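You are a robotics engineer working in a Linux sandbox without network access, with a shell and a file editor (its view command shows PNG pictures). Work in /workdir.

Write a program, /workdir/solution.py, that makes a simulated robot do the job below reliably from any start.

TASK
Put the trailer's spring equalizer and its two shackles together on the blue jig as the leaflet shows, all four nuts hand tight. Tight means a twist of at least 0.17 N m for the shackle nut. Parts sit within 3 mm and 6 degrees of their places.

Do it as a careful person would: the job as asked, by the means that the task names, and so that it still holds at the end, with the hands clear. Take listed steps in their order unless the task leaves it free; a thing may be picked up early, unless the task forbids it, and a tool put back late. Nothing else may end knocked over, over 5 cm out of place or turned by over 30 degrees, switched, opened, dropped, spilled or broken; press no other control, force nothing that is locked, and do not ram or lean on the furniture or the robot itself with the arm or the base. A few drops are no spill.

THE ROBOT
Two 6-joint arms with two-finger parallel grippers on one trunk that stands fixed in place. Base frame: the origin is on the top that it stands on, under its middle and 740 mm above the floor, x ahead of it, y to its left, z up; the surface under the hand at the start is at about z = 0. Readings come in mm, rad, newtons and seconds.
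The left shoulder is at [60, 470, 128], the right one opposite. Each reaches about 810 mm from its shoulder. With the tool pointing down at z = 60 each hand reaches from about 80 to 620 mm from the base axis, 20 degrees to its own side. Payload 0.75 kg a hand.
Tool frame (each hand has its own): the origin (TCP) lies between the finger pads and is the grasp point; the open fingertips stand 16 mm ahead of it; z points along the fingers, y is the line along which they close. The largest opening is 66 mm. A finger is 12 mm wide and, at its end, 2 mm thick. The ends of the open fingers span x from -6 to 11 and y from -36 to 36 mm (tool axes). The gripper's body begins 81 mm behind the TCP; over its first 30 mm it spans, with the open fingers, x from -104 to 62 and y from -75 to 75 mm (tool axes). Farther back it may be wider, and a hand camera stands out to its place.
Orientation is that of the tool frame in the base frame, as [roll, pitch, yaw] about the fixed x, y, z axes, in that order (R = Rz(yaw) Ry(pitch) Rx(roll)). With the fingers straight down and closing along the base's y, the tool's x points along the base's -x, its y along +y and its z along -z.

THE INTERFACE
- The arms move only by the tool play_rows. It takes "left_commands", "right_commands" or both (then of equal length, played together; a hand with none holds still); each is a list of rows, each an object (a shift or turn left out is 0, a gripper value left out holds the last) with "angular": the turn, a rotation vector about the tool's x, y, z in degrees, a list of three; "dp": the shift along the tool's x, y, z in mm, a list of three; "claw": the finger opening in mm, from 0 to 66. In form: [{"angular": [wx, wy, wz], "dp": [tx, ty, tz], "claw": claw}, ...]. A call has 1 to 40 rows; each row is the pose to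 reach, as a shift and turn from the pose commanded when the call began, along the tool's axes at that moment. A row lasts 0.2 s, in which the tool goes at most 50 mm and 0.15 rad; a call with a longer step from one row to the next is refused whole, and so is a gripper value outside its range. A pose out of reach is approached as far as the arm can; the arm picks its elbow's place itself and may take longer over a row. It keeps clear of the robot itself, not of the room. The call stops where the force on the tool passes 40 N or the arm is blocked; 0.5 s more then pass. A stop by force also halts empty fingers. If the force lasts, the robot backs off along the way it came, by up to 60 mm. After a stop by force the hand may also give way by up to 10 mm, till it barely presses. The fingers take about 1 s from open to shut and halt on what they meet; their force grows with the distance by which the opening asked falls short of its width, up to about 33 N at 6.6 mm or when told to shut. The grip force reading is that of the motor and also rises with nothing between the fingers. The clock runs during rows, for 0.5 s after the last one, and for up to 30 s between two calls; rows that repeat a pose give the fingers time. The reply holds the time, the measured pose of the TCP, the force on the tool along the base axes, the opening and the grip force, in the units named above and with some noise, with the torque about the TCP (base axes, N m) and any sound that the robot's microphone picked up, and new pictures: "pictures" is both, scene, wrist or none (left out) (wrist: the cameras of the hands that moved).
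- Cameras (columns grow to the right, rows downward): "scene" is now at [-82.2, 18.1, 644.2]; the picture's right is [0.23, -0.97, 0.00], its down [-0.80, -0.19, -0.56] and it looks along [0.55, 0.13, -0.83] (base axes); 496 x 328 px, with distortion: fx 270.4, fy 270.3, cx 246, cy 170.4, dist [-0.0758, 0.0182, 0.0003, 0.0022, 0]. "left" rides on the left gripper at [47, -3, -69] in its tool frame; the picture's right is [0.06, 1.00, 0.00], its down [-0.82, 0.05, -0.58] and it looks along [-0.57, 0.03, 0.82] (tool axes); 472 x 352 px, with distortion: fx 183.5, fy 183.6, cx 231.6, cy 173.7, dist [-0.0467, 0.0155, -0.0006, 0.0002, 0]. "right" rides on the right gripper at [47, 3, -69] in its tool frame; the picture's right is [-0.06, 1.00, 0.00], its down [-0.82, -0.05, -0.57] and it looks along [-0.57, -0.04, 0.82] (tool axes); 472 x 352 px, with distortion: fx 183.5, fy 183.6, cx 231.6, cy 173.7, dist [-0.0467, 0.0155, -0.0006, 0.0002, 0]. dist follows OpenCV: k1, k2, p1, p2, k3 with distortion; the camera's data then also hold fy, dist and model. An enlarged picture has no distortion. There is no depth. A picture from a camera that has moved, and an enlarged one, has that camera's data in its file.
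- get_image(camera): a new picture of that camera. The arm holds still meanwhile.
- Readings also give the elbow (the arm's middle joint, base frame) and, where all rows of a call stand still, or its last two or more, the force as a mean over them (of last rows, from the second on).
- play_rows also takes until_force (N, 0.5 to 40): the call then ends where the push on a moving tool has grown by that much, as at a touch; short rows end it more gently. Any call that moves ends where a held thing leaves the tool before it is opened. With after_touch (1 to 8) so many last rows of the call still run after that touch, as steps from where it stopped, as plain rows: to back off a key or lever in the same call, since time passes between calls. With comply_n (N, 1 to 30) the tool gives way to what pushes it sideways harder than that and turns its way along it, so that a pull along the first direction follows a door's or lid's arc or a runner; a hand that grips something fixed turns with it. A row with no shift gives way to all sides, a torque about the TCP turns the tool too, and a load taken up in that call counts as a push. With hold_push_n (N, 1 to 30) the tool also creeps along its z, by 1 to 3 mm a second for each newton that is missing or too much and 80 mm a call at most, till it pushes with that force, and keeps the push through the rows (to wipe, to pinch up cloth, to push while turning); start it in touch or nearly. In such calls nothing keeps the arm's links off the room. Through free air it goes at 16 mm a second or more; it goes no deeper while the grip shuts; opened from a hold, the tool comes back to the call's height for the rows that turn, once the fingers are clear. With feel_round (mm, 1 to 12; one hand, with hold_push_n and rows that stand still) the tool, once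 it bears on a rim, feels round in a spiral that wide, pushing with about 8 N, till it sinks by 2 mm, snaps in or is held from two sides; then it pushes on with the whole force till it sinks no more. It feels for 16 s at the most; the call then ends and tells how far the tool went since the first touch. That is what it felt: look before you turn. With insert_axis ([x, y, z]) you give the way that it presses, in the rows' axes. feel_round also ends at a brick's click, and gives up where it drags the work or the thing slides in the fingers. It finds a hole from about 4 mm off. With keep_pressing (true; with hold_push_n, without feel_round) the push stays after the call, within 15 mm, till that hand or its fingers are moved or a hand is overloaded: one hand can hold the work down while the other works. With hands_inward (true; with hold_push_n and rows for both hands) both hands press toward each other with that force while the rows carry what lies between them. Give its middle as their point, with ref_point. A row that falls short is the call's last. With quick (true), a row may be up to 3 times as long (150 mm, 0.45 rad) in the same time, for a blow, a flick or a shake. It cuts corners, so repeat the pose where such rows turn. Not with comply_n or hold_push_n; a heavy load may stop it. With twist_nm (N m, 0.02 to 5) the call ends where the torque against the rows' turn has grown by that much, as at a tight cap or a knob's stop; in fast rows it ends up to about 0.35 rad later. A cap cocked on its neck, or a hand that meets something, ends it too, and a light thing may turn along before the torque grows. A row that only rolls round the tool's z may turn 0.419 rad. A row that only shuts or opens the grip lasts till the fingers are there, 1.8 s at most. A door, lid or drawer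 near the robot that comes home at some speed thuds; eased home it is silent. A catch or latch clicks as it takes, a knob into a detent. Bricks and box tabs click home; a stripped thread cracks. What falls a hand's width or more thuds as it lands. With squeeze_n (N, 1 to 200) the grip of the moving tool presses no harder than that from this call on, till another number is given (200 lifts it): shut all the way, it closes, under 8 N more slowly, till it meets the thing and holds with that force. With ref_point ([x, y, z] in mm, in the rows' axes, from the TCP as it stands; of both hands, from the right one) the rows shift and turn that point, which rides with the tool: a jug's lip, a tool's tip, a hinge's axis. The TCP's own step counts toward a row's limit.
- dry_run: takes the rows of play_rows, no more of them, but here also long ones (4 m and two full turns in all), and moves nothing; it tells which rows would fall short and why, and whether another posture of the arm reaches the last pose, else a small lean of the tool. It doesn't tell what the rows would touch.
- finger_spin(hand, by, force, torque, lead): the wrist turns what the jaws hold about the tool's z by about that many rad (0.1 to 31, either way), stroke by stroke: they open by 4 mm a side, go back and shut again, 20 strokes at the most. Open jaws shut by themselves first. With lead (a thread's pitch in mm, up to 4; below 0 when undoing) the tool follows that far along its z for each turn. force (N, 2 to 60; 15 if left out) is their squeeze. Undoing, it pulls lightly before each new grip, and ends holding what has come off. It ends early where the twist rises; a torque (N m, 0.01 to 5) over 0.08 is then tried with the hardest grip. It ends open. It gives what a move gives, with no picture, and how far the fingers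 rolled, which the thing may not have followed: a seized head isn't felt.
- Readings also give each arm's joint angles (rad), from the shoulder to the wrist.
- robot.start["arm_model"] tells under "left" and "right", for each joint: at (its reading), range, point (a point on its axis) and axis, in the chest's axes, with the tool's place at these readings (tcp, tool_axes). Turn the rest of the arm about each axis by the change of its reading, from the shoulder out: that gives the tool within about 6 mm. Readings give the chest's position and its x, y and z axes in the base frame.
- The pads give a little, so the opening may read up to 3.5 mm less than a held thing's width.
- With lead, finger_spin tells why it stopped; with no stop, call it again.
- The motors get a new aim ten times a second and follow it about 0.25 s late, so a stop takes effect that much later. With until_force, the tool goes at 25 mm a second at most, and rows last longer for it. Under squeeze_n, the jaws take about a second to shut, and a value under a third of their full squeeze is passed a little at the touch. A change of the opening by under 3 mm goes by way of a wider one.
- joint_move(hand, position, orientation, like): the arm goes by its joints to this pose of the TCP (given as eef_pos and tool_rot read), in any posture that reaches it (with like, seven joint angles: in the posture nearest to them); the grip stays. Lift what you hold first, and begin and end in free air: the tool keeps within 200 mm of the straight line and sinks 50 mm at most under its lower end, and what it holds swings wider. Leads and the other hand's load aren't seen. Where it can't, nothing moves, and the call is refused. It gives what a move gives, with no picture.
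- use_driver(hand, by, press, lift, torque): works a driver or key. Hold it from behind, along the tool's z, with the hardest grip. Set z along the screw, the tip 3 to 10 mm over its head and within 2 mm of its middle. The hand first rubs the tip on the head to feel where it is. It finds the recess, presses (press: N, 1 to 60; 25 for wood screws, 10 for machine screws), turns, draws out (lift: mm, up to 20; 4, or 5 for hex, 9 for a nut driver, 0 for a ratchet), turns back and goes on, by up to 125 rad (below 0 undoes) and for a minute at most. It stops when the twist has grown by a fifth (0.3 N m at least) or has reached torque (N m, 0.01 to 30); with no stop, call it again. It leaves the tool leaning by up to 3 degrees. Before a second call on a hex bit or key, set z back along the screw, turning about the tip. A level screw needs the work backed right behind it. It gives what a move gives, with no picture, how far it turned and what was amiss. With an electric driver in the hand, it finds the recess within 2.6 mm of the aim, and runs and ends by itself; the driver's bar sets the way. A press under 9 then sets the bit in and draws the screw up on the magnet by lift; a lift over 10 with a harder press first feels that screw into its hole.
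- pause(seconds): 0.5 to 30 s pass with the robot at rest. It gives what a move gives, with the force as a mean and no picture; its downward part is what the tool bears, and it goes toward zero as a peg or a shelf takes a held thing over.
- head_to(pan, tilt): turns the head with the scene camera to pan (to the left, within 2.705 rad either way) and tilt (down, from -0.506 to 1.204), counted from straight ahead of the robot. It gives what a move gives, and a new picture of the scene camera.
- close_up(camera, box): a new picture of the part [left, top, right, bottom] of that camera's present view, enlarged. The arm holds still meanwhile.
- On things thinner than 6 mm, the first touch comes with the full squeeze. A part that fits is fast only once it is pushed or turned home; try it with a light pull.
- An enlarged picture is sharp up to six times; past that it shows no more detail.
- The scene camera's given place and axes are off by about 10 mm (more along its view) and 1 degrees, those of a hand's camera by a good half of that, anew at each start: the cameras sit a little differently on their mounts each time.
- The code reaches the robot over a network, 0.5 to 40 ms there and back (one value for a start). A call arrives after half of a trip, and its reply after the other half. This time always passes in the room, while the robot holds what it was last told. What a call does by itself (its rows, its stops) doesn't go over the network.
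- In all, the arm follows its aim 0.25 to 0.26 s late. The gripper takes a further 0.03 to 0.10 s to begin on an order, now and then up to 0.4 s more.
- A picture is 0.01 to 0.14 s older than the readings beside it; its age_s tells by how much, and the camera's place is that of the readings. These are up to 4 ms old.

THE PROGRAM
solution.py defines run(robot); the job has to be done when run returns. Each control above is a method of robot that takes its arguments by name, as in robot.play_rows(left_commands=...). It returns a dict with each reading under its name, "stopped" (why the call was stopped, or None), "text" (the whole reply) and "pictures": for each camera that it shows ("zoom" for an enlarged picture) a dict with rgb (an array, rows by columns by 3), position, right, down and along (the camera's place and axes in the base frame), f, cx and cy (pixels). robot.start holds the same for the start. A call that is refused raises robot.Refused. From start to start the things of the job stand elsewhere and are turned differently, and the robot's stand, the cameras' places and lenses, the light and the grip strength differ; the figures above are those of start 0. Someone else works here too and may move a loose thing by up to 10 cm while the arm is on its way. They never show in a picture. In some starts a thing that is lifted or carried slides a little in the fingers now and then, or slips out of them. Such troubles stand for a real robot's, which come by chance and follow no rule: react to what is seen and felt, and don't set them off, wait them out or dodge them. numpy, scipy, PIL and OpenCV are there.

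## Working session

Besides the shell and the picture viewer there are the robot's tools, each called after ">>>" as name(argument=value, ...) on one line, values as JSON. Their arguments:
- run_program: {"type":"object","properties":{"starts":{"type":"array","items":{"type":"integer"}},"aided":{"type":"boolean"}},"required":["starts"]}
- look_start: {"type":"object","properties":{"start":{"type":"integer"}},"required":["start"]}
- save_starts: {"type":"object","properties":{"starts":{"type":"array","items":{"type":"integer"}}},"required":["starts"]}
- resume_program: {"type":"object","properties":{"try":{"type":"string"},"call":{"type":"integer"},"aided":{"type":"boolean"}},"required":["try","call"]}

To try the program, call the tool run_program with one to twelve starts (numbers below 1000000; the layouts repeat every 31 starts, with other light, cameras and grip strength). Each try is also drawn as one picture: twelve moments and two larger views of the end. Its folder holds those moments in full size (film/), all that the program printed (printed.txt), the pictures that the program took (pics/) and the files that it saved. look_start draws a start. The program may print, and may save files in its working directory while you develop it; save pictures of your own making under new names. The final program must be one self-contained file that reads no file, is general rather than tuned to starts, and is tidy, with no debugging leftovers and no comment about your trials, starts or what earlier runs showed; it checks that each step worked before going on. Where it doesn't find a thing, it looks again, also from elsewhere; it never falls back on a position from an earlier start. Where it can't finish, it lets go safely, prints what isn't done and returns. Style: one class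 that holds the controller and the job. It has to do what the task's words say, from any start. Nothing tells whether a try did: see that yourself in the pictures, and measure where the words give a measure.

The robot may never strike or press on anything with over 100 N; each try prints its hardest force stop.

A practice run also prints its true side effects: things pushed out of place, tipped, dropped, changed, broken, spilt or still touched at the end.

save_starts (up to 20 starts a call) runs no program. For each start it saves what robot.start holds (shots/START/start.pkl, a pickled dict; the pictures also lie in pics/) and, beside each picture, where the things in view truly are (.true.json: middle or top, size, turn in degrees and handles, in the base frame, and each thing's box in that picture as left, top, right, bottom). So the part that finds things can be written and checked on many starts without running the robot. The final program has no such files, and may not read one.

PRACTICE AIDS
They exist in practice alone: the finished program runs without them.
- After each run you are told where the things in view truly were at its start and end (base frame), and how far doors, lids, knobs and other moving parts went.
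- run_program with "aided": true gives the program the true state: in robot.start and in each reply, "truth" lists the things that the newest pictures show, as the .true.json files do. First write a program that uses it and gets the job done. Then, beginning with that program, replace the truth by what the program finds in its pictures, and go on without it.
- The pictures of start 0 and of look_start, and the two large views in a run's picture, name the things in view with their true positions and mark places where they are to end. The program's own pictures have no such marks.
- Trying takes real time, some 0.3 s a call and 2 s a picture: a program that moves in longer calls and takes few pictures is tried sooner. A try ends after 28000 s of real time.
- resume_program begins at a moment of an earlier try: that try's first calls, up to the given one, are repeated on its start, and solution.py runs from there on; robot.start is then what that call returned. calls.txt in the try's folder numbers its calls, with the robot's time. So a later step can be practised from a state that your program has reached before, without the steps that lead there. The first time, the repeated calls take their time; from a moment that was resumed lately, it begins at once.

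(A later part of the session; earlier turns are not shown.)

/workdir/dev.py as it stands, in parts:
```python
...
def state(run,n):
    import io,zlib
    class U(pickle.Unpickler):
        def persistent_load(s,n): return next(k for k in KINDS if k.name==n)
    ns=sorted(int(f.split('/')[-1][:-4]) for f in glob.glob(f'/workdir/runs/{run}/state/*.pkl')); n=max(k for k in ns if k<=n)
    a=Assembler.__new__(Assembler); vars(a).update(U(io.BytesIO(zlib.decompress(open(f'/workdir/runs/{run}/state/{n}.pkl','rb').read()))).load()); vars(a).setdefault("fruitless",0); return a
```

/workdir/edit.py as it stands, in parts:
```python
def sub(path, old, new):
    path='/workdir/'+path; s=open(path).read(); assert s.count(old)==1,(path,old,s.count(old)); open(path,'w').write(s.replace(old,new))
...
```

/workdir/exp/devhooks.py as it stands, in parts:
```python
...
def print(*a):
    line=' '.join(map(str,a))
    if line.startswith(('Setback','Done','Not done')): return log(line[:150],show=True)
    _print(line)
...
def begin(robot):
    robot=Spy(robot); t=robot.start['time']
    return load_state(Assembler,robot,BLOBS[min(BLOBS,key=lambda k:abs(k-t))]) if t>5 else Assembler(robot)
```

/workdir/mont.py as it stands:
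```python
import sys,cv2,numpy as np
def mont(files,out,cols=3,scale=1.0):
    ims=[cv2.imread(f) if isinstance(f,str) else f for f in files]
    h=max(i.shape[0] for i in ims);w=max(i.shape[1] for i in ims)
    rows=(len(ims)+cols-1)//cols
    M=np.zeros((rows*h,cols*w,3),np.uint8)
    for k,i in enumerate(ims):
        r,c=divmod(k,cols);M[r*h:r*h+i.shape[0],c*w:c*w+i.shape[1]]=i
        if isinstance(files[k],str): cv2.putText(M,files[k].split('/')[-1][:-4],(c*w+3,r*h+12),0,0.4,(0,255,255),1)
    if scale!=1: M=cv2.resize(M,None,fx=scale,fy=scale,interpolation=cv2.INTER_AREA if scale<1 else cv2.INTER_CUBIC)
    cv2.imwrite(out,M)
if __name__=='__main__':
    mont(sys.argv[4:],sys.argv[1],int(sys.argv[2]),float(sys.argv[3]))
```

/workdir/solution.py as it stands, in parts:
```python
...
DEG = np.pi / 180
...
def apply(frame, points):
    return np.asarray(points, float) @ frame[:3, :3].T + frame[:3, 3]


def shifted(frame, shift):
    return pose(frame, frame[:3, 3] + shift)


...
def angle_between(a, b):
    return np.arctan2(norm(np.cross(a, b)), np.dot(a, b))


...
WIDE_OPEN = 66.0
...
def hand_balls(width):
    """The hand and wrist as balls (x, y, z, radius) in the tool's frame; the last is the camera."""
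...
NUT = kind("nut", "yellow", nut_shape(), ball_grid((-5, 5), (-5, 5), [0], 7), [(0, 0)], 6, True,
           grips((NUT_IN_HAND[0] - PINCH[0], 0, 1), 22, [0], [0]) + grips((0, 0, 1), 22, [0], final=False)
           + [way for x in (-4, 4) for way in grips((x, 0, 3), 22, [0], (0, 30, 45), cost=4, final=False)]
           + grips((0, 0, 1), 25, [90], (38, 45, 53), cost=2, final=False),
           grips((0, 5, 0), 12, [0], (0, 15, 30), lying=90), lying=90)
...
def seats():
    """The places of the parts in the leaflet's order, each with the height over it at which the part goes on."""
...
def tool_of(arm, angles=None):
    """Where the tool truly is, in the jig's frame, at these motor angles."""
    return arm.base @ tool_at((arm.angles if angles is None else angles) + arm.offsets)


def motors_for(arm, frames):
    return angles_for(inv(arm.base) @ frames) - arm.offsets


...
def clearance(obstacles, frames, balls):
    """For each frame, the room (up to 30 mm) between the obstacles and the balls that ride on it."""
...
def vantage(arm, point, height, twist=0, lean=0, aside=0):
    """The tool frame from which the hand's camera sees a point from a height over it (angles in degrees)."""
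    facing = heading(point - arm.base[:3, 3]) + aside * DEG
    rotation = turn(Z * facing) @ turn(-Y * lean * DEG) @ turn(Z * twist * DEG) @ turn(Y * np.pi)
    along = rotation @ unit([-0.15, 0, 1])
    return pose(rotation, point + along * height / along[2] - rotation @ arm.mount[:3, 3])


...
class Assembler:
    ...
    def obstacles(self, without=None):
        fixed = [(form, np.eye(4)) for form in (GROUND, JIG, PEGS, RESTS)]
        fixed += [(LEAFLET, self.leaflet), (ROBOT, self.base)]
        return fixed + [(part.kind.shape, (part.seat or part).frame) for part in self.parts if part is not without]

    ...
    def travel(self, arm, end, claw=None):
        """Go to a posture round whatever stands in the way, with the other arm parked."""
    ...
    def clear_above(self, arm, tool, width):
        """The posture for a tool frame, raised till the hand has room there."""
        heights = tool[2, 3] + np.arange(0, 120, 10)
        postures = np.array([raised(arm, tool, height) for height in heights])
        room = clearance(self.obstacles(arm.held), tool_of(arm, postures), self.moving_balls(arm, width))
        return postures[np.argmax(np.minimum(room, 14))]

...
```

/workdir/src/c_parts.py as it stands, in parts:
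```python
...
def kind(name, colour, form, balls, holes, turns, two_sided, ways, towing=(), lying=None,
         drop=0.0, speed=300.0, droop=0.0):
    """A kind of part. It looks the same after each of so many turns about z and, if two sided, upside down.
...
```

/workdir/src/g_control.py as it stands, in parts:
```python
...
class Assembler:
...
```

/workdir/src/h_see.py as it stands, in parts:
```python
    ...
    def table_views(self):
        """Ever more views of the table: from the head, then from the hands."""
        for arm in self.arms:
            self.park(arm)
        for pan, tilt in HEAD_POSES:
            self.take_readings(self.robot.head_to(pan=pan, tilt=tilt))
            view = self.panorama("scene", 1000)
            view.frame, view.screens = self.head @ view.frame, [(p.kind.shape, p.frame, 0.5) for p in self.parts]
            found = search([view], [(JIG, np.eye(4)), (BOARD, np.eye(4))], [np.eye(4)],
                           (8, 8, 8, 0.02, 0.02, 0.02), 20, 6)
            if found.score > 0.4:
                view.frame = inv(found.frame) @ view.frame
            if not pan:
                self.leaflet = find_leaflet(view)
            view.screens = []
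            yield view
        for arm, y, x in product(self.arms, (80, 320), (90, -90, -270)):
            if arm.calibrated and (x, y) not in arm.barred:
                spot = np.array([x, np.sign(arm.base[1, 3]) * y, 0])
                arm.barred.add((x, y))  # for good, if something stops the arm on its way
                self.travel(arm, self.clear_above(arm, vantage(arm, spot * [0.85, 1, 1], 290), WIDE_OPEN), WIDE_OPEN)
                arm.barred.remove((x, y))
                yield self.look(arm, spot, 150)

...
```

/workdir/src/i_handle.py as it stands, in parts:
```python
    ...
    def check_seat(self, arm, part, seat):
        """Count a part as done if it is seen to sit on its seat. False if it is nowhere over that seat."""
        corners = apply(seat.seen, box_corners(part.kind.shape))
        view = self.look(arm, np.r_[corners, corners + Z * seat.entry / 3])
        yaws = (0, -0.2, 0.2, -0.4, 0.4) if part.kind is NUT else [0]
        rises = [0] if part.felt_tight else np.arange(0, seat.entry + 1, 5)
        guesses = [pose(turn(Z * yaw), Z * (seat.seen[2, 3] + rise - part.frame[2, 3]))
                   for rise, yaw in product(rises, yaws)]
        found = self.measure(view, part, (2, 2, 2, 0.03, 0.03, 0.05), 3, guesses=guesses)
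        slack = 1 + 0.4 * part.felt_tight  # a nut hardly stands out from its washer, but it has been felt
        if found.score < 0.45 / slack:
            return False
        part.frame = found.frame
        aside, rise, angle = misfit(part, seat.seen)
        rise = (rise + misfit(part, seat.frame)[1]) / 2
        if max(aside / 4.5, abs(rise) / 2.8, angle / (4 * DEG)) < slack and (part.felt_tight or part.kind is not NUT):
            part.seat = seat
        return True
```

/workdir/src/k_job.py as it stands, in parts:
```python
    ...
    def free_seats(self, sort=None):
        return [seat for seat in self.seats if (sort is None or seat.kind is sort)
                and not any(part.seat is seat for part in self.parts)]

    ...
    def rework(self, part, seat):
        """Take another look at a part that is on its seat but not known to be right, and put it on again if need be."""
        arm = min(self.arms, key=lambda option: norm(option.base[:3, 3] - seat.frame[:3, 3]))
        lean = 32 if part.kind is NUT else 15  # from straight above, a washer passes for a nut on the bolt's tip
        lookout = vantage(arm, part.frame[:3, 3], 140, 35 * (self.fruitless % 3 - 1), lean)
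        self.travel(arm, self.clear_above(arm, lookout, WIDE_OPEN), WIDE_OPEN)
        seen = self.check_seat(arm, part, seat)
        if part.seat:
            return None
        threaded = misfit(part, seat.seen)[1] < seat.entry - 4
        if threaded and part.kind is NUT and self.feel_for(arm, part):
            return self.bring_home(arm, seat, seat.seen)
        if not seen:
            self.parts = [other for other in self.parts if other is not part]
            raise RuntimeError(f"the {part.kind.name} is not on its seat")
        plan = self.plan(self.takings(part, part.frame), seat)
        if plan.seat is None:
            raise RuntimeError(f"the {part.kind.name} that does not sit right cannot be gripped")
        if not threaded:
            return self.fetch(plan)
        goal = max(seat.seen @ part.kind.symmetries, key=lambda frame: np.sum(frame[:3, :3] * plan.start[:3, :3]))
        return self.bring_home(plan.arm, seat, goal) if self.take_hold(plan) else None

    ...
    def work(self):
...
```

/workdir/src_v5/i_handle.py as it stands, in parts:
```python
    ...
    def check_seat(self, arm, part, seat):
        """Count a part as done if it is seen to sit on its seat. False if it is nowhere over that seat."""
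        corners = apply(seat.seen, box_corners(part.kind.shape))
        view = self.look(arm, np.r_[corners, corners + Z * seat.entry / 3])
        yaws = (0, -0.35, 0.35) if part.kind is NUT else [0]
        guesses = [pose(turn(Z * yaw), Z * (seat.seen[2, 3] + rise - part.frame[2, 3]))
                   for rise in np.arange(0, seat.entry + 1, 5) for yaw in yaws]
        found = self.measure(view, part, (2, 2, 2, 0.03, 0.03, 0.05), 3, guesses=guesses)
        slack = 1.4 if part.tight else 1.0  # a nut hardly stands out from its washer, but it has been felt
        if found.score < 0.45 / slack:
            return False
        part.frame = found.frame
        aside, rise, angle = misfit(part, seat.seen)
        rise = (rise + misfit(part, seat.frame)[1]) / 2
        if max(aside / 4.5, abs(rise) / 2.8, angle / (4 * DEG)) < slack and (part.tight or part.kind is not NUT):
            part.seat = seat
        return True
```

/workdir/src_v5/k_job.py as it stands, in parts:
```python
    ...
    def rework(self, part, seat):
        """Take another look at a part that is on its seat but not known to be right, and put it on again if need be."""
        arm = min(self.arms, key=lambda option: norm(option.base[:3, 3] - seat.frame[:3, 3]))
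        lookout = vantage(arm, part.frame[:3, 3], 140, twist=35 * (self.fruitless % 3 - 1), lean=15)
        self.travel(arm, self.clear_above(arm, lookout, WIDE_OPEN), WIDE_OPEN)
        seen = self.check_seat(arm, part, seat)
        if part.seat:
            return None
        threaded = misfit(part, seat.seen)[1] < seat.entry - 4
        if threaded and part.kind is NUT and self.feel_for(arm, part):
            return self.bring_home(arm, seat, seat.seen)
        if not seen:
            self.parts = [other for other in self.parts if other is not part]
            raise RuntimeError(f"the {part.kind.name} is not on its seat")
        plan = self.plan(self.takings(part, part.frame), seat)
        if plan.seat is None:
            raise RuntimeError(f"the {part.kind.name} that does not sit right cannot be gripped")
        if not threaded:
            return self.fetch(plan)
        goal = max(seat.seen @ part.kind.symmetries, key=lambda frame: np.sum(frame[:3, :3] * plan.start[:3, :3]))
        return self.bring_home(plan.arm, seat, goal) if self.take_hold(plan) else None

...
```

```bash
cd /workdir && tail -42 runs/037_start16/solution.py; cat > /tmp/t.py <<'E'
from dev import *
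for run in ('037_start16','037_start17','037_start18','037_start99'):
    a=state(run,9999); print(run,inv(a.base)[:3,3])
    o=[]
    for arm,y,x in product(a.arms,(80,320),(90,-90,-270)):
        spot=np.array([x,np.sign(arm.base[1,3])*y,0]); v=vantage(arm,spot*[.85,1,1],290); q=a.clear_above(arm,v,66)
        d=apply(inv(tool_of(arm,q)@arm.mount),spot)
        o.append('%.2f/%.2f %d(%.1f,%.1f)'%(motors_for(arm,v)[1],q[1],norm(tool_of(arm,q)[:3,3]-v[:3,3]),*(d[:2]/d[2])))
    print(' | '.join(o)); o=[]
    for seat in a.seats[-4:]:
        arm=min(a.arms,key=lambda o:norm(o.base[:3,3]-seat.frame[:3,3]))
        for tw in (-35,0,35):
            q=a.clear_above(arm,vantage(arm,seat.frame[:3,3],140,tw,32),66); c=tool_of(arm,q)@arm.mount; d=apply(inv(c),seat.frame[:3,3])
            o.append('%d %ddeg q5 %.2f room %d'%(norm(d),angle_between(c[:3,3]-seat.frame[:3,3],Z)/DEG,q[4],clearance(a.obstacles(),tool_of(arm,q),hand_balls(66))))
    print(' | '.join(o))
E
./py /tmp/t.py; for r in 16 17 18 99; do grep -n "PLAN nut" runs/037_start$r/log.txt | cut -c1-100 | head -5; tail -1 runs/037_start$r/log.txt | cut -c1-60; done
```

```text
    J=np.r_[(np.round((inv(a.base)[:2,3]-[355,-35])/50)*50+[355,-35]),0]; t=min(tr,key=lambda t:norm(t['centre']-J-m))
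    return 'true %s %s %s'%((t['centre']-J).round().astype(int),t['yaw'],t['tilt'])
def _hook(name,after=None,before=None):
    f=getattr(Assembler,name)
    def w(self,*a,**k):
        if before: before(self,*a)
        r=f(self,*a,**k)
        if after: after(self,r,*a)
        return r
    setattr(Assembler,name,w)
_hook('attempt',before=lambda a,step:dump_state(a,step.__name__))
_hook('deliver',before=lambda a,arm,*r:dump_state(a,'held'))
_hook('take_hold',before=lambda a,p:log('PLAN',p.part.kind.name,p.arm.name,p.part.frame[:3,3],'->',*((p.seat.frame[:3,3],'' if p.seat.final else 'stopover') if hasattr(p,'seat') else ('tow',(p.moves[-1]@p.part.frame)[:3,3])),'tilt',angle_between(p.grip.frame[:3,2],-Z)/DEG,'cost',p.cost))
_hook('locate',after=lambda a,r,arm,part:log('LOCATED',apply(part.frame,part.kind.shape.middle),'tilt',np.arccos(min(1,abs(part.frame[2,2])))/DEG,_truth(a,part)))
_hook('measure_held',after=lambda a,r,arm:log('HELD',apply(arm.held.frame,arm.held.kind.shape.middle),'tilt',np.arccos(min(1,abs(arm.held.frame[2,2])))/DEG,'in',arm.in_hand[:3,3],'w',arm.width,_truth(a,arm.held)))
_hook('check_seat',after=lambda a,r,arm,part,seat:log('SEAT',part.kind.name,r,part.seat is seat,part.frame[:3,3]-seat.frame[:3,3],np.array(misfit(part,seat.seen))*[1,1,57.3],_truth(a,part),show=part.seat is not seat))
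_hook('roll',after=lambda a,r,arm,ang:log('roll',ang,r,'q6',arm.angles[5],'M',arm.torque,'w',arm.width))
trace(Assembler,'settle','lower','straight','travel','grip','calibrate','release','slip_over','regrip','twist','jiggle','ease_down','onto_bushings')
def begin(robot):
    robot=Spy(robot); t=robot.start['time']
    return load_state(Assembler,robot,BLOBS[min(BLOBS,key=lambda k:abs(k-t))]) if t>5 else Assembler(robot)
BLOBS={}
def run(robot):
    a=begin(robot); n=Record(regrip=0,roll=0,blind=False)
    done=lambda: 4-len(a.free_seats(NUT)); count={}
    def tick(key): count[key,done()]=count.get((key,done()),0)+1; return done(),count[key,done()]
    def regrip(arm,nut):
        k=tick('regrip')
        if k==(0,4): n.blind=True; nut.frame=shifted(nut.frame,Z*5); log('INJECT regrip fails'); return False
        if k==(2,5): nut.frame=shifted(nut.frame,Z*9); log('INJECT too high')
        return Assembler.regrip(a,arm,nut)
    def check_seat(arm,part,seat):
        if n.blind: n.blind=False; return False
        return Assembler.check_seat(a,arm,part,seat)
    def roll(arm,angle,**k):
        r=Assembler.roll(a,arm,angle,**k)
        if tick('roll') in((1,1),(3,3)): raise RuntimeError('INJECTED while holding')
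        return r
    a.regrip,a.check_seat,a.roll=regrip,check_seat,roll
    try: a.work()
    except Exception: log(traceback.format_exc()[-500:],show=True)
    pickle.dump(a.robot.replies,open('replies.pkl','wb'))
037_start16 [356.71  14.99   0.58]
0.87/0.69 12(0.0,-0.4) | 0.28/0.28 0(-0.1,-0.5) | 0.10/0.10 0(-0.2,-0.5) | 0.13/0.13 0(0.0,-0.4) | -0.32/-0.32 0(-0.0,-0.5) | -0.68/-0.51 47(-0.2,-0.8) | 0.91/0.66 47(-0.0,-0.3) | 0.42/0.42 0(0.1,-0.5) | 0.22/0.22 0(0.2,-0.5) | 0.22/0.22 0(0.0,-0.5) | -0.22/-0.22 0(0.1,-0.6) | -0.56/-0.52 11(0.2,-0.6)
180 39deg q5 0.76 room 30 | 184 40deg q5 0.78 room 30 | 180 39deg q5 0.77 room 30 | 180 39deg q5 0.84 room 30 | 184 40deg q5 0.85 room 30 | 180 39deg q5 0.84 room 30 | 180 39deg q5 0.75 room 30 | 184 40deg q5 0.77 room 30 | 180 39deg q5 0.76 room 30 | 180 39deg q5 0.81 room 30 | 184 40deg q5 0.83 room 30 | 180 39deg q5 0.81 room 30
037_start17 [410.32  12.91   0.86]
0.89/0.72 48(0.0,-0.3) | 0.39/0.39 0(-0.0,-0.5) | 0.12/0.12 0(-0.2,-0.6) | 0.32/0.32 0(0.0,-0.5) | -0.17/-0.17 0(-0.0,-0.6) | -0.59/-0.55 12(-0.1,-0.7) | 0.93/0.65 83(-0.0,-0.2) | 0.55/0.55 0(0.0,-0.5) | 0.26/0.26 0(0.2,-0.6) | 0.40/0.40 0(-0.0,-0.5) | -0.09/-0.09 0(0.0,-0.6) | -0.47/-0.47 0(0.1,-0.6)
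180 39deg q5 0.85 room 30 | 184 40deg q5 0.86 room 30 | 180 39deg q5 0.85 room 30 | 180 39deg q5 0.85 room 30 | 184 40deg q5 0.88 room 30 | 180 39deg q5 0.87 room 30 | 180 39deg q5 0.82 room 30 | 184 40deg q5 0.84 room 30 | 180 39deg q5 0.82 room 30 | 180 39deg q5 0.81 room 30 | 184 40deg q5 0.84 room 30 | 180 39deg q5 0.83 room 30
037_start18 [400.36  17.94   1.29]
0.89/0.63 47(0.0,-0.3) | 0.36/0.36 0(-0.0,-0.5) | 0.12/0.12 0(-0.2,-0.5) | 0.26/0.26 0(0.0,-0.4) | -0.21/-0.21 0(-0.0,-0.5) | -0.62/-0.53 23(-0.1,-0.7) | 0.92/0.66 71(-0.0,-0.2) | 0.50/0.50 0(0.1,-0.5) | 0.23/0.23 0(0.2,-0.5) | 0.35/0.35 0(-0.0,-0.4) | -0.13/-0.13 0(0.0,-0.5) | -0.51/-0.51 0(0.1,-0.6)
180 39deg q5 0.77 room 30 | 184 40deg q5 0.77 room 30 | 180 39deg q5 0.76 room 30 | 180 39deg q5 0.81 room 30 | 184 40deg q5 0.83 room 30 | 180 39deg q5 0.82 room 30 | 180 39deg q5 0.74 room 30 | 184 40deg q5 0.75 room 30 | 180 39deg q5 0.73 room 30 | 180 39deg q5 0.78 room 30 | 184 40deg q5 0.80 room 30 | 180 39deg q5 0.78 room 30
037_start99 [404.   -88.6    0.64]
0.92/0.64 119(0.0,-0.1) | 0.86/0.70 24(-0.0,-0.4) | 0.48/0.48 0(-0.2,-0.5) | 0.45/0.45 0(0.0,-0.4) | -0.03/-0.03 0(-0.0,-0.5) | -0.34/-0.34 0(-0.1,-0.6) | 0.67/0.67 0(-0.0,-0.5) | 0.13/0.13 0(0.0,-0.5) | -0.14/-0.14 0(0.1,-0.6) | 0.22/0.22 0(-0.0,-0.4) | -0.29/-0.29 0(0.0,-0.6) | -0.78/-0.53 71(0.1,-1.1)
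180 39deg q5 0.85 room 30 | 184 40deg q5 0.87 room 30 | 180 39deg q5 0.86 room 30 | 180 39deg q5 0.78 room 30 | 184 40deg q5 0.79 room 30 | 180 39deg q5 0.78 room 30 | 180 39deg q5 0.81 room 30 | 184 40deg q5 0.83 room 30 | 180 39deg q5 0.82 room 30 | 180 39deg q5 0.78 room 30 | 184 40deg q5 0.79 room 30 | 180 39deg q5 0.78 room 30
553: 519  825.2 PLAN nut right [-142.7 -120.2   15.0] -> [ 10.0 -73.0  93.0]  tilt 0.00 cost 6.05
563: 538  843.6 PLAN nut right [-158.1 -214.2   15.0] -> [ 10.0 -73.0  93.0]  tilt 0.00 cost 6.04
669: 656 1004.1 PLAN nut right [  83.7 -315.8   15.0] -> [-56.0 -73.0  93.0]  tilt 0.00 cost 6.04
774: 772 1163.7 PLAN nut right [  37.6 -327.8   15.0] -> [-230.0  -75.0    6.0] stopover tilt 0.00 c
795: 791 1198.6 PLAN nut left [-230.0  -75.0    6.0] -> [ 10.0  73.0  93.0]  tilt 0.00 cost 6.08
 976 1521.4 Done: the equalizer and both shackles are togeth
39:  76   98.9 PLAN nut right [118.1 -68.1  15.0] -> [-130.0   75.0   15.0] stopover tilt 30.00 cost
525: 492  817.3 PLAN nut right [-164.0 -302.4   15.0] -> [ 10.0 -73.0  93.0]  tilt 0.00 cost 6.87
617: 600  969.4 PLAN nut right [-203.4 -258.4   10.9] -> [-56.0 -73.0  93.0]  tilt 0.00 cost 7.80
708: 700 1117.8 PLAN nut left [-127.1   77.2   15.0] -> [ 10.0  73.0  93.0]  tilt 0.00 cost 6.19
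793: 789 1254.0 PLAN nut left [-200.3  -77.4   10.9] -> [-56.0  73.0  93.0]  tilt 0.00 cost 8.52
 872 1392.7 Done: the equalizer and both shackles are togeth
512: 450  764.4 PLAN nut right [-227.6 -309.0    6.0] -> [ 10.0 -73.0  93.0]  tilt 0.00 cost 6.61
604: 547  903.8 PLAN nut right [  34.2 -288.6   15.0] -> [-56.0 -73.0  93.0]  tilt 0.00 cost 6.05
729: 695 1096.2 PLAN nut right [ 149.5 -257.8    6.0] -> [-230.0  -50.0    6.0] stopover tilt 15.00 
751: 715 1136.7 PLAN nut left [-230.0  -50.0    6.0] -> [ 10.0  73.0  93.0]  tilt 0.00 cost 6.08
837: 799 1275.4 PLAN nut right [-209.3 -141.1   11.0] -> [-230.0  -50.0    6.0] stopover tilt 38.00 
 898 1458.4 Done: the equalizer and both shackles are togeth
485: 432  691.2 PLAN nut right [  36.4 -347.5   15.0] -> [-56.0  73.0  93.0]  tilt 0.00 cost 6.30
575: 528  831.1 PLAN nut right [-111.7 -399.7   15.0] -> [ 10.0 -73.0  93.0]  tilt 0.00 cost 6.10
667: 624  966.2 PLAN nut right [  91.3 -296.7   15.0] -> [-56.0 -73.0  93.0]  tilt 0.00 cost 6.09
749: 704 1094.6 PLAN nut right [-206.9 -364.3    8.8] -> [-230.0 -200.0    6.0] stopover tilt 38.00 
771: 725 1134.3 PLAN nut right [-230.0 -200.0    6.0] -> [ 10.0  73.0  93.0]  tilt 0.00 cost 17.16
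 862 1354.2 Done: the equalizer and both shackles are togeth
```

```bash
cd /workdir && cat > /tmp/e.py <<'E'
from edit import *
sub('src/k_job.py','''        lean = 32 if part.kind is NUT else 15  # from straight above, a washer passes for a nut on the bolt's tip
        lookout = vantage(arm, part.frame[:3, 3], 140, 35 * (self.fruitless % 3 - 1), lean)
''','''        lookout = vantage(arm, part.frame[:3, 3], 140, twist=35 * (self.fruitless % 3 - 1), lean=15)
''')
sub('src/i_handle.py','''        """Count a part as done if it is seen to sit on its seat. False if it is nowhere over that seat."""
''','''        """Count a part as done if it is seen to sit on its seat. False if it is nowhere over that seat.

        A nut hardly stands out from its washer, which from above even passes for a nut on the bolt's tip.
        So one that was felt tight at the right height is sought there alone, and with more slack.
        """
''')
sub('src/i_handle.py','''  # a nut hardly stands out from its washer, but it has been felt''','')
sub('src/i_handle.py','(0, -0.2, 0.2, -0.4, 0.4)','(0, -0.35, 0.35)')
sub('src/h_see.py','''                arm.barred.add((x, y))  # for good, if something stops the arm on its way
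                self.travel(arm, self.clear_above(arm, vantage(arm, spot * [0.85, 1, 1], 290), WIDE_OPEN), WIDE_OPEN)
''','''                lookout = vantage(arm, spot * [0.85, 1, 1], 290, lean=min(0, norm(spot - arm.base[:3, 3]) - 330) / 8)
                arm.barred.add((x, y))  # for good, if something stops the arm on its way
                self.travel(arm, self.clear_above(arm, lookout, WIDE_OPEN), WIDE_OPEN)
''')
E
PYTHONPATH=. python3 /tmp/e.py; python3 build.py; awk 'length>120' solution.py
cat > /tmp/t.py <<'E'
from dev import *
for run in ('037_start16','037_start17','037_start99','036_start68','036_start69','036_start70'):
  for dx in (0,50):
    a=state(run,9999)
    a.base=shifted(a.base,X*dx)
    for arm in a.arms: arm.base=shifted(arm.base,X*dx)
    o=[]
    for arm,y,x in product(a.arms,(320,),(-90,-270)):
        spot=np.array([x,np.sign(arm.base[1,3])*y,0]); v=vantage(arm,spot*[.85,1,1],290,lean=min(0, norm(spot - arm.base[:3, 3]) - 330) / 8); q=a.clear_above(arm,v,66)
        d=apply(inv(tool_of(arm,q)@arm.mount),spot)
        o.append('%.2f/%.2f q5 %.2f %d(%.1f,%.1f)'%(motors_for(arm,v)[1],q[1],q[4],norm(tool_of(arm,q)[:3,3]-v[:3,3]),*(d[:2]/d[2])))
    print(inv(a.base)[:2,3].round(),' | '.join(o))
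E
./py /tmp/t.py; cat exp/fake.py | head -70
```

```text
[357.  15.] -0.15/-0.15 q5 1.59 0(-0.0,-0.5) | -0.24/-0.24 q5 1.73 0(-0.2,-0.6) | -0.13/-0.13 q5 1.59 0(0.1,-0.6) | -0.20/-0.20 q5 1.73 0(0.2,-0.6)
[307.  15.] -0.18/-0.18 q5 1.65 0(-0.0,-0.5) | -0.28/-0.28 q5 1.73 0(-0.2,-0.5) | -0.16/-0.16 q5 1.65 0(0.1,-0.6) | -0.24/-0.24 q5 1.74 0(0.2,-0.5)
[410.  13.] -0.14/-0.14 q5 1.59 0(-0.0,-0.6) | -0.19/-0.19 q5 1.79 0(-0.1,-0.6) | -0.09/-0.09 q5 1.53 0(0.0,-0.6) | -0.16/-0.16 q5 1.70 0(0.1,-0.6)
[360.  13.] -0.17/-0.17 q5 1.66 0(-0.0,-0.6) | -0.24/-0.24 q5 1.81 0(-0.1,-0.6) | -0.13/-0.13 q5 1.58 0(0.0,-0.6) | -0.20/-0.20 q5 1.72 0(0.2,-0.6)
[404. -89.] -0.03/-0.03 q5 1.55 0(-0.0,-0.5) | -0.17/-0.17 q5 1.63 0(-0.1,-0.6) | -0.17/-0.17 q5 1.61 0(0.0,-0.6) | -0.24/-0.24 q5 1.83 0(0.1,-0.7)
[354. -88.] -0.15/-0.15 q5 1.53 0(-0.0,-0.5) | -0.20/-0.20 q5 1.65 0(-0.2,-0.6) | -0.20/-0.20 q5 1.68 0(0.0,-0.6) | -0.33/-0.33 q5 1.86 0(0.1,-0.6)
[404. -92.] -0.00/-0.00 q5 1.50 0(-0.0,-0.5) | -0.15/-0.15 q5 1.58 0(-0.2,-0.6) | -0.17/-0.17 q5 1.59 0(0.0,-0.6) | -0.25/-0.25 q5 1.82 0(0.1,-0.7)
[354. -91.] -0.12/-0.12 q5 1.48 0(-0.0,-0.5) | -0.18/-0.18 q5 1.60 0(-0.2,-0.6) | -0.20/-0.20 q5 1.67 0(0.0,-0.6) | -0.34/-0.34 q5 1.85 0(0.1,-0.6)
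[399.  15.] -0.13/-0.13 q5 1.55 0(-0.0,-0.6) | -0.19/-0.19 q5 1.73 0(-0.1,-0.6) | -0.14/-0.14 q5 1.53 0(0.0,-0.6) | -0.19/-0.19 q5 1.72 0(0.1,-0.6)
[349.  15.] -0.16/-0.16 q5 1.61 0(-0.0,-0.6) | -0.24/-0.24 q5 1.75 0(-0.2,-0.6) | -0.17/-0.17 q5 1.60 0(0.1,-0.6) | -0.23/-0.23 q5 1.74 0(0.2,-0.6)
[355. -38.] -0.15/-0.15 q5 1.60 0(-0.0,-0.5) | -0.20/-0.20 q5 1.73 0(-0.2,-0.6) | -0.16/-0.16 q5 1.66 0(0.0,-0.6) | -0.26/-0.26 q5 1.81 0(0.2,-0.6)
[305. -37.] -0.17/-0.17 q5 1.66 0(-0.0,-0.5) | -0.24/-0.24 q5 1.73 0(-0.2,-0.5) | -0.20/-0.20 q5 1.72 0(0.1,-0.6) | -0.31/-0.31 q5 1.82 0(0.2,-0.5)
import dev, copy
from collections import Counter
from plans import *
def trial(s,p):
    rng=np.random.default_rng(s); w,J=world(s); st=w.robot.start; T=w.parts
    while sum(x.kind is NUT for x in T)<4: T.append(Record(kind=NUT,seat=None,frame=pose(None,(-150,-100-45*len(T)%200,15))))
    for x in T: x.tight=False
    class R:
        class Refused(Exception): pass
        start=st; q={'left':w.arms[0].aim.copy(),'right':w.arms[1].aim.copy()}; width={'left':66,'right':66}; want=20; torque=0; t=0; n=0
        def reply(s,stopped=None):
            r={'stopped':stopped,'text':''}; s.n+=1
            for k in s.q:
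                f=pose(None,SHOULDERS[k])@tool_at(s.q[k]+USUAL_SAG); r.update({k+'_tool_rot':Rotation.from_matrix(f[:3,:3]).as_euler('xyz'),k+'_eef_pos':f[:3,3],k+'_width':s.width[k],k+'_ft_force':[0,0,0],k+'_ft_torque':[0,0,s.torque]})
            return r
        def play_rows(s,left_commands=None,right_commands=None,twist_nm=None,quick=False):
            k='left' if left_commands else 'right'; rows=left_commands or right_commands; t0=tool_at(s.q[k]); last=np.eye(4); arm=a.arms[k=='right']; s.t+=.2*len(rows)+.5
            stop=rng.integers(len(rows)) if rng.random()<p else -1
            for i,r in enumerate(rows):
                f=pose(turn(np.array(r['angular'])*DEG),r['dp']); g=gap(last,f); last=f
                if norm(g[:3])>50*(1+2*quick) or norm(g[3:])>.15*(1+2*quick): print('LONG ROW',g,quick); raise s.Refused('long')
                if 'claw' in r and not (r['claw']==0 and s.width[k]==0): s.width[k]=r['claw'] or s.want
                s.q[k]=angles_for(t0@f)
                if i==stop:
                    if arm.held and rng.random()<.5: s.width[k]=0
                    return s.reply('force')
            s.torque=0
            if arm.held and arm.held.kind is NUT:
                z=(tool_of(arm)@arm.in_hand)[2,3]
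                if twist_nm: arm.in_hand=shifted(arm.in_hand,Z*1.2)
                if z<94.5:
                    s.torque=.4
                    if twist_nm: s.q[k]=angles_for(t0); return s.reply('the torque grew')
            return s.reply()
        def joint_move(s,hand,position,orientation): s.q[hand]=angles_for(inv(pose(None,SHOULDERS[hand]))@pose(Rotation.from_euler('xyz',orientation).as_matrix(),position)); return s.reply()
        def pause(s,seconds): return s.reply()
        def head_to(s,**k): return s.reply()
        def close_up(s,camera,box):
            L=dict(st['pictures'][camera]); L['rgb']=np.zeros((12,12,3),np.uint8)
            if camera!='scene':
                arm=a.arms[camera=='right']; f=arm.shoulder@tool_at(s.q[camera]+USUAL_SAG)@arm.given_mount; L.update(position=f[:3,3],right=f[:3,0],down=f[:3,1],along=f[:3,2])
            return {'pictures':{'zoom':L}}
    r=R(); a=Assembler(r)
    dev.search=lambda v,m,g,*x,**k: Record(frame=g[0],score=.8 if rng.random()>3*p else .2,count=100,information=np.eye(6)*10)
    dev.blue_plates=lambda v:[(J,0)]; dev.find_leaflet=lambda v:np.eye(4)
    dev.find_parts=lambda v,sorts,t:[Record(kind=x.kind,frame=x.frame,merit=1.3) for x in T if any(x.kind is k for k in sorts) and not any(norm(x.frame[:3,3]-o.frame[:3,3])<5 for o in a.parts)]
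    th=a.take_hold; out=[]
    def take(plan): r.want=plan.grip.width-1; out.append('%s%s%s'%(plan.part.kind.name[0].upper(),plan.arm.name[0],'~' if not hasattr(plan,'seat') else '' if plan.seat.final else '*')); return th(plan)
    a.take_hold=take; t0=time.time(); msgs=[]; dev.print=lambda *x:msgs.append(' '.join(x)); a.work()
    print(s,'cpu %.0f sim %.0f calls %d'%(time.time()-t0,r.t,r.n),' '.join(out),dict(Counter(m[:45] for m in msgs)))
for s in sys.argv[2:]: trial(int(s),float(sys.argv[1]))
```

```bash
cd /workdir && cat > exp/full4.py <<'E'
def run(robot):
    a=begin(robot); count={}
    def check_seat(arm,part,seat):
        key=(part.kind.name,len(a.free_seats(part.kind))); n=count[key]=count.get(key,0)+1
        if key==('nut',4) and n==1:
            log('INJECT nut misplaced',show=True); part.frame=shifted(part.frame,Z*26); raise RuntimeError('INJECTED')
        if (key==('nut',3) and n<=2) or (key==('washer',3) and n<=2):
            log('INJECT blind',key,show=True); return False
        return Assembler.check_seat(a,arm,part,seat)
    a.check_seat=check_seat
    try: a.work()
    except Exception: log(traceback.format_exc()[-500:],show=True)
    pickle.dump(a.robot.replies,open('replies.pkl','wb'))
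E
(./py exp/fake.py 0.01 3 > /tmp/f1.txt 2>&1 &) ; ./py exp/fake.py 0.02 5; sleep 5; cat /tmp/f1.txt
```

```text
5 cpu 231 sim 432 calls 200 Ll~ Lr~ Lr~ Lr~ Ll~ Ll~ Ll~ Ll~ Ll~ Ll~ Ll~ Ll~ Ll~ Ll~ {'Setback: the left arm did not get there (forc': 6, 'Setback: the right arm did not get there (for': 1, 'Not done: still to be put on are link, link, ': 1}
3 cpu 30 sim 976 calls 510 Lr Ll Bl Br Br Bl Bl El* Er Sr Sr Wr Wr Wr Wr Wr Nr Nr Nr Nr Nr* Nr Nr {'Setback: the left arm did not get there (forc': 2, 'Setback: the right arm did not get there (for': 3, 'Setback: the nut has shifted in the fingers.': 1, 'Done: the equalizer and both shackles are tog': 1}
```

```bash
cd /workdir && python3 build.py exp/full4.py
```

```text
(no output)
```

>>> run_program(starts=[26,9,12,14])

```text
start 26: the program ran to its end; ended at 1415 s after 960 calls; force stops 0; side effects: none; picture: runs/040_start26/film.png
truly, at the start (base frame, mm): black equalizer middle [96.0, 282.0, 29.0], turned 95.0 degrees; two bolt shackle link middle [138.0, -30.0, 51.0], turned 77.0 degrees; shackle strap middle [360.0, -160.0, 22.0], turned -90.0 degrees; two bolt shackle link middle [338.0, 402.0, 51.0], turned 76.0 degrees; shackle strap middle [360.0, -225.0, 22.0], turned -90.0 degrees; bronze bushing middle [332.0, 280.0, 31.0], turned 178.0 degrees; bronze bushing middle [417.0, 139.0, 31.0], turned -55.0 degrees; bronze bushing middle [59.0, 80.0, 22.0], turned 175.0 degrees; bronze bushing middle [81.0, 185.0, 11.0], turned -90.0 degrees; bronze bushing middle [249.0, 401.0, 31.0], turned 56.0 degrees; shackle washer middle [250.0, -150.0, 19.0], turned -90.0 degrees; shackle washer middle [250.0, -205.0, 19.0], turned -90.0 degrees; shackle washer middle [250.0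, -260.0, 19.0], turned -90.0 degrees; shackle washer middle [250.0, -315.0, 19.0], turned -90.0 degrees; shackle nut middle [171.0, -277.0, 15.0], turned -3.0 degrees; shackle nut middle [333.0, -357.0, 15.0], turned 44.0 degrees
truly, at the end (base frame, mm): black equalizer middle [334.0, 15.0, 56.0], turned -91.0 degrees; two bolt shackle link middle [283.0, 88.0, 61.0], turned 88.0 degrees; shackle strap middle [283.0, 88.0, 81.0], turned -91.0 degrees; two bolt shackle link middle [281.0, -58.0, 61.0], turned -92.0 degrees; shackle strap middle [282.0, -58.0, 81.0], turned -92.0 degrees; bronze bushing middle [248.0, -57.0, 56.0], turned 145.0 degrees; bronze bushing middle [354.0, 15.0, 56.0], turned -68.0 degrees; bronze bushing middle [250.0, 89.0, 56.0], turned -84.0 degrees; shackle washer middle [248.0, -58.0, 85.0], turned -61.0 degrees; shackle washer middle [314.0, -59.0, 85.0], turned -123.0 degrees; shackle washer middle [316.0, 87.0, 85.0], turned 60.0 degrees; shackle washer middle [250.0, 89.0, 85.0], turned 60.0 degrees; shackle nut middle [248.0, -57.0, 93.0], turned 96.0 degrees; shackle nut middle [250.0, 89.0, 93.0], turned -142.0 degrees; shackle nut middle [316.0, 87.0, 93.0], turned -136.0 degrees; shackle nut middle [314.0, -59.0, 93.0], turned 99.0 degrees
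 106  184.0 Setback: the right arm did not get there (stopped in row 12 (right hand): the held thing left the tool; the commanded pose is now the measured one).
 394  603.0 INJECT blind ('washer', 3)
 396  613.5 INJECT blind ('washer', 3)
 396  613.5 Setback: the washer is not on its seat.
 494  717.5 SEAT washer True False [-0.2 -0.8  3.5] [ 0.4  2.7  1.7] None
 589  859.2 INJECT nut misplaced
 589  859.2 Setback: INJECTED.
 662  925.4 SEAT nut True False [-1.2  0.2  1.2] [ 1.3  0.4  0.6] None
 751 1059.9 INJECT blind ('nut', 3)
 753 1062.8 INJECT blind ('nut', 3)
 960 1415.1 Done: the equalizer and both shackles are together, and all four nuts are tight.

start 9: the program ran to its end; ended at 1425 s after 965 calls; force stops 0; side effects: none; picture: runs/040_start9/film.png
truly, at the start (base frame, mm): black equalizer middle [459.0, 259.0, 29.0], turned -159.0 degrees; two bolt shackle link middle [122.0, 297.0, 51.0], turned -178.0 degrees; shackle strap middle [360.0, -210.0, 22.0], turned -90.0 degrees; two bolt shackle link middle [291.0, 343.0, 51.0], turned -108.0 degrees; shackle strap middle [360.0, -275.0, 22.0], turned -90.0 degrees; bronze bushing middle [427.0, 89.0, 31.0], turned -178.0 degrees; bronze bushing middle [325.0, 198.0, 31.0], turned 43.0 degrees; bronze bushing middle [119.0, 131.0, 31.0], turned -166.0 degrees; bronze bushing middle [140.0, 185.0, 31.0], turned -23.0 degrees; bronze bushing middle [175.0, 90.0, 31.0], turned -113.0 degrees; shackle washer middle [250.0, -200.0, 19.0], turned -90.0 degrees; shackle washer middle [250.0, -255.0, 19.0], turned -90.0 degrees; shackle washer middle [250.0, -310.0, 19.0], turned -90.0 degrees; shackle washer middle [250.0, -365.0, 19.0], turned -90.0 degrees; shackle nut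 middle [406.0, -354.0, 15.0], turned -156.0 degrees; shackle nut middle [25.0, -271.0, 6.0], turned -92.0 degrees
truly, at the end (base frame, mm): black equalizer middle [334.0, -36.0, 56.0], turned -91.0 degrees; two bolt shackle link middle [282.0, 38.0, 61.0], turned 89.0 degrees; shackle strap middle [281.0, -108.0, 81.0], turned -91.0 degrees; two bolt shackle link middle [281.0, -108.0, 61.0], turned -91.0 degrees; shackle strap middle [282.0, 39.0, 81.0], turned -91.0 degrees; bronze bushing middle [315.0, 38.0, 56.0], turned -119.0 degrees; bronze bushing middle [355.0, -36.0, 56.0], turned 35.0 degrees; bronze bushing middle [248.0, -108.0, 56.0], turned 165.0 degrees; bronze bushing middle [249.0, 39.0, 56.0], turned -27.0 degrees; bronze bushing middle [314.0, -109.0, 56.0], turned 109.0 degrees; shackle washer middle [314.0, -109.0, 85.0], turned -91.0 degrees; shackle nut middle [249.0, 39.0, 93.0], turned 26.0 degrees; shackle nut middle [314.0, -109.0, 93.0], turned -27.0 degrees; shackle nut middle [248.0, -108.0, 93.0], turned 156.0 degrees; shackle nut middle [315.0, 38.0, 93.0], turned 84.0 degrees
 153  254.8 Setback: the right arm did not get there (stopped in row 7 (right hand): the held thing left the tool; the commanded pose is now the measured one).
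 428  655.1 INJECT blind ('washer', 3)
 430  665.2 INJECT blind ('washer', 3)
 430  665.2 Setback: the washer is not on its seat.
 629  929.4 INJECT nut misplaced
 629  929.4 Setback: INJECTED.
 703 1004.2 SEAT nut True False [ 0.6  0.5  1.9] [ 2.1  0.1  0.9] None
 793 1148.6 INJECT blind ('nut', 3)
 796 1159.4 INJECT blind ('nut', 3)
 965 1424.5 Done: the equalizer and both shackles are together, and all four nuts are tight.

start 12: the program ran to its end; ended at 1691 s after 1172 calls; force stops 1, the hardest at 40 N; side effects: none; picture: runs/040_start12/film.png
truly, at the start (base frame, mm): black equalizer middle [484.0, 307.0, 31.0], turned -13.0 degrees; two bolt shackle link middle [245.0, 190.0, 51.0], turned 64.0 degrees; shackle strap middle [410.0, -210.0, 22.0], turned -90.0 degrees; two bolt shackle link middle [94.0, 212.0, 42.0], turned 108.0 degrees; shackle strap middle [410.0, -275.0, 22.0], turned -90.0 degrees; bronze bushing middle [420.0, 183.0, 31.0], turned 10.0 degrees; bronze bushing middle [132.0, 343.0, 11.0], turned 91.0 degrees; bronze bushing middle [187.0, 396.0, 22.0], turned -140.0 degrees; bronze bushing middle [446.0, 101.0, 31.0], turned -44.0 degrees; bronze bushing middle [208.0, -104.0, 31.0], turned 73.0 degrees; shackle washer middle [300.0, -200.0, 19.0], turned -90.0 degrees; shackle washer middle [300.0, -255.0, 19.0], turned -90.0 degrees; shackle washer middle [300.0, -310.0, 19.0], turned -90.0 degrees; shackle washer middle [300.0, -365.0, 19.0], turned -90.0 degrees; shackle nut middle [171.0, 75.0, 15.0], turned -166.0 degrees; shackle nut middle [244.0, -380.0, 15.0], turned -76.0 degrees
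truly, at the end (base frame, mm): black equalizer middle [385.0, -34.0, 56.0], turned -90.0 degrees; two bolt shackle link middle [331.0, 39.0, 61.0], turned 90.0 degrees; shackle strap middle [332.0, -106.0, 81.0], turned -91.0 degrees; two bolt shackle link middle [331.0, -107.0, 61.0], turned 89.0 degrees; shackle strap middle [332.0, 40.0, 81.0], turned -91.0 degrees; bronze bushing middle [364.0, -108.0, 56.0], turned -52.0 degrees; bronze bushing middle [299.0, 40.0, 56.0], turned 127.0 degrees; bronze bushing middle [299.0, -106.0, 56.0], turned -72.0 degrees; shackle washer middle [299.0, 39.0, 85.0], turned -121.0 degrees; shackle nut middle [364.0, 39.0, 93.0], turned -23.0 degrees; shackle nut middle [298.0, 40.0, 93.0], turned 28.0 degrees; shackle nut middle [364.0, -107.0, 93.0], turned 40.0 degrees; shackle nut middle [298.0, -106.0, 93.0], turned 89.0 degrees
 180  318.0 Setback: the bushing slipped out of the fingers.
 284  478.2 Setback: the right arm did not get there (stopped in row 5 (right hand): the force on the tool passed its limit at 40 N (the readings are from after t
 436  658.5 Setback: the strap does not go on.
 497  723.9 Setback: the strap does not go on.
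 650  926.9 INJECT blind ('washer', 3)
 652  936.6 INJECT blind ('washer', 3)
 652  936.6 Setback: the washer is not on its seat.
 844 1202.8 INJECT nut misplaced
 844 1202.8 Setback: INJECTED.
 918 1278.2 SEAT nut True False [ 0.3  1.9  1.2] [ 1.5 -0.1  0.7] None
1005 1416.5 INJECT blind ('nut', 3)
1007 1419.4 INJECT blind ('nut', 3)
1172 1691.4 Done: the equalizer and both shackles are together, and all four nuts are tight.

start 14: the program ran to its end; ended at 1493 s after 977 calls; force stops 0; side effects: none; picture: runs/040_start14/film.png
truly, at the start (base frame, mm): black equalizer middle [413.0, 357.0, 31.0], turned -111.0 degrees; two bolt shackle link middle [107.0, -97.0, 42.0], turned -31.0 degrees; shackle strap middle [410.0, -210.0, 22.0], turned -90.0 degrees; two bolt shackle link middle [178.0, 281.0, 51.0], turned -4.0 degrees; shackle strap middle [410.0, -275.0, 22.0], turned -90.0 degrees; bronze bushing middle [265.0, 361.0, 31.0], turned 125.0 degrees; bronze bushing middle [541.0, 230.0, 22.0], turned 30.0 degrees; bronze bushing middle [131.0, 196.0, 11.0], turned -90.0 degrees; bronze bushing middle [279.0, 100.0, 31.0], turned -91.0 degrees; bronze bushing middle [198.0, 83.0, 31.0], turned 147.0 degrees; shackle washer middle [300.0, -200.0, 19.0], turned -90.0 degrees; shackle washer middle [300.0, -255.0, 19.0], turned -90.0 degrees; shackle washer middle [300.0, -310.0, 19.0], turned -90.0 degrees; shackle washer middle [300.0, -365.0, 19.0], turned -90.0 degrees; shackle nut middle [147.0, -180.0, 6.0], turned 23.0 degrees; shackle nut middle [471.0, -122.0, 15.0], turned 137.0 degrees
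truly, at the end (base frame, mm): black equalizer middle [385.0, -35.0, 56.0], turned -90.0 degrees; two bolt shackle link middle [331.0, -107.0, 61.0], turned -92.0 degrees; shackle strap middle [333.0, 39.0, 81.0], turned -91.0 degrees; two bolt shackle link middle [333.0, 39.0, 61.0], turned -91.0 degrees; shackle strap middle [332.0, -107.0, 81.0], turned -92.0 degrees; bronze bushing middle [298.0, -106.0, 56.0], turned 97.0 degrees; bronze bushing middle [365.0, 38.0, 56.0], turned 0.0 degrees; bronze bushing middle [299.0, 40.0, 56.0], turned 22.0 degrees; bronze bushing middle [405.0, -35.0, 56.0], turned -37.0 degrees; shackle washer middle [365.0, -108.0, 85.0], turned -92.0 degrees; shackle washer middle [299.0, -106.0, 85.0], turned -124.0 degrees; shackle washer middle [300.0, 39.0, 85.0], turned -90.0 degrees; shackle nut middle [299.0, 40.0, 93.0], turned 157.0 degrees; shackle nut middle [364.0, -108.0, 93.0], turned 159.0 degrees; shackle nut middle [365.0, 39.0, 93.0], turned -152.0 degrees; shackle nut middle [298.0, -106.0, 93.0], turned -25.0 degrees
 239  406.9 Setback: the fingers missed the bushing.
 411  660.9 INJECT blind ('washer', 3)
 413  670.4 INJECT blind ('washer', 3)
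 413  670.4 Setback: the washer is not on its seat.
 608  924.5 INJECT nut misplaced
 608  924.5 Setback: INJECTED.
 681  992.9 SEAT nut True False [-0.1 -1.5  1.7] [ 1.0 -0.2  0.3] None
 770 1129.3 INJECT blind ('nut', 3)
 772 1132.2 INJECT blind ('nut', 3)
 977 1493.1 Done: the equalizer and both shackles are together, and all four nuts are tight.
```

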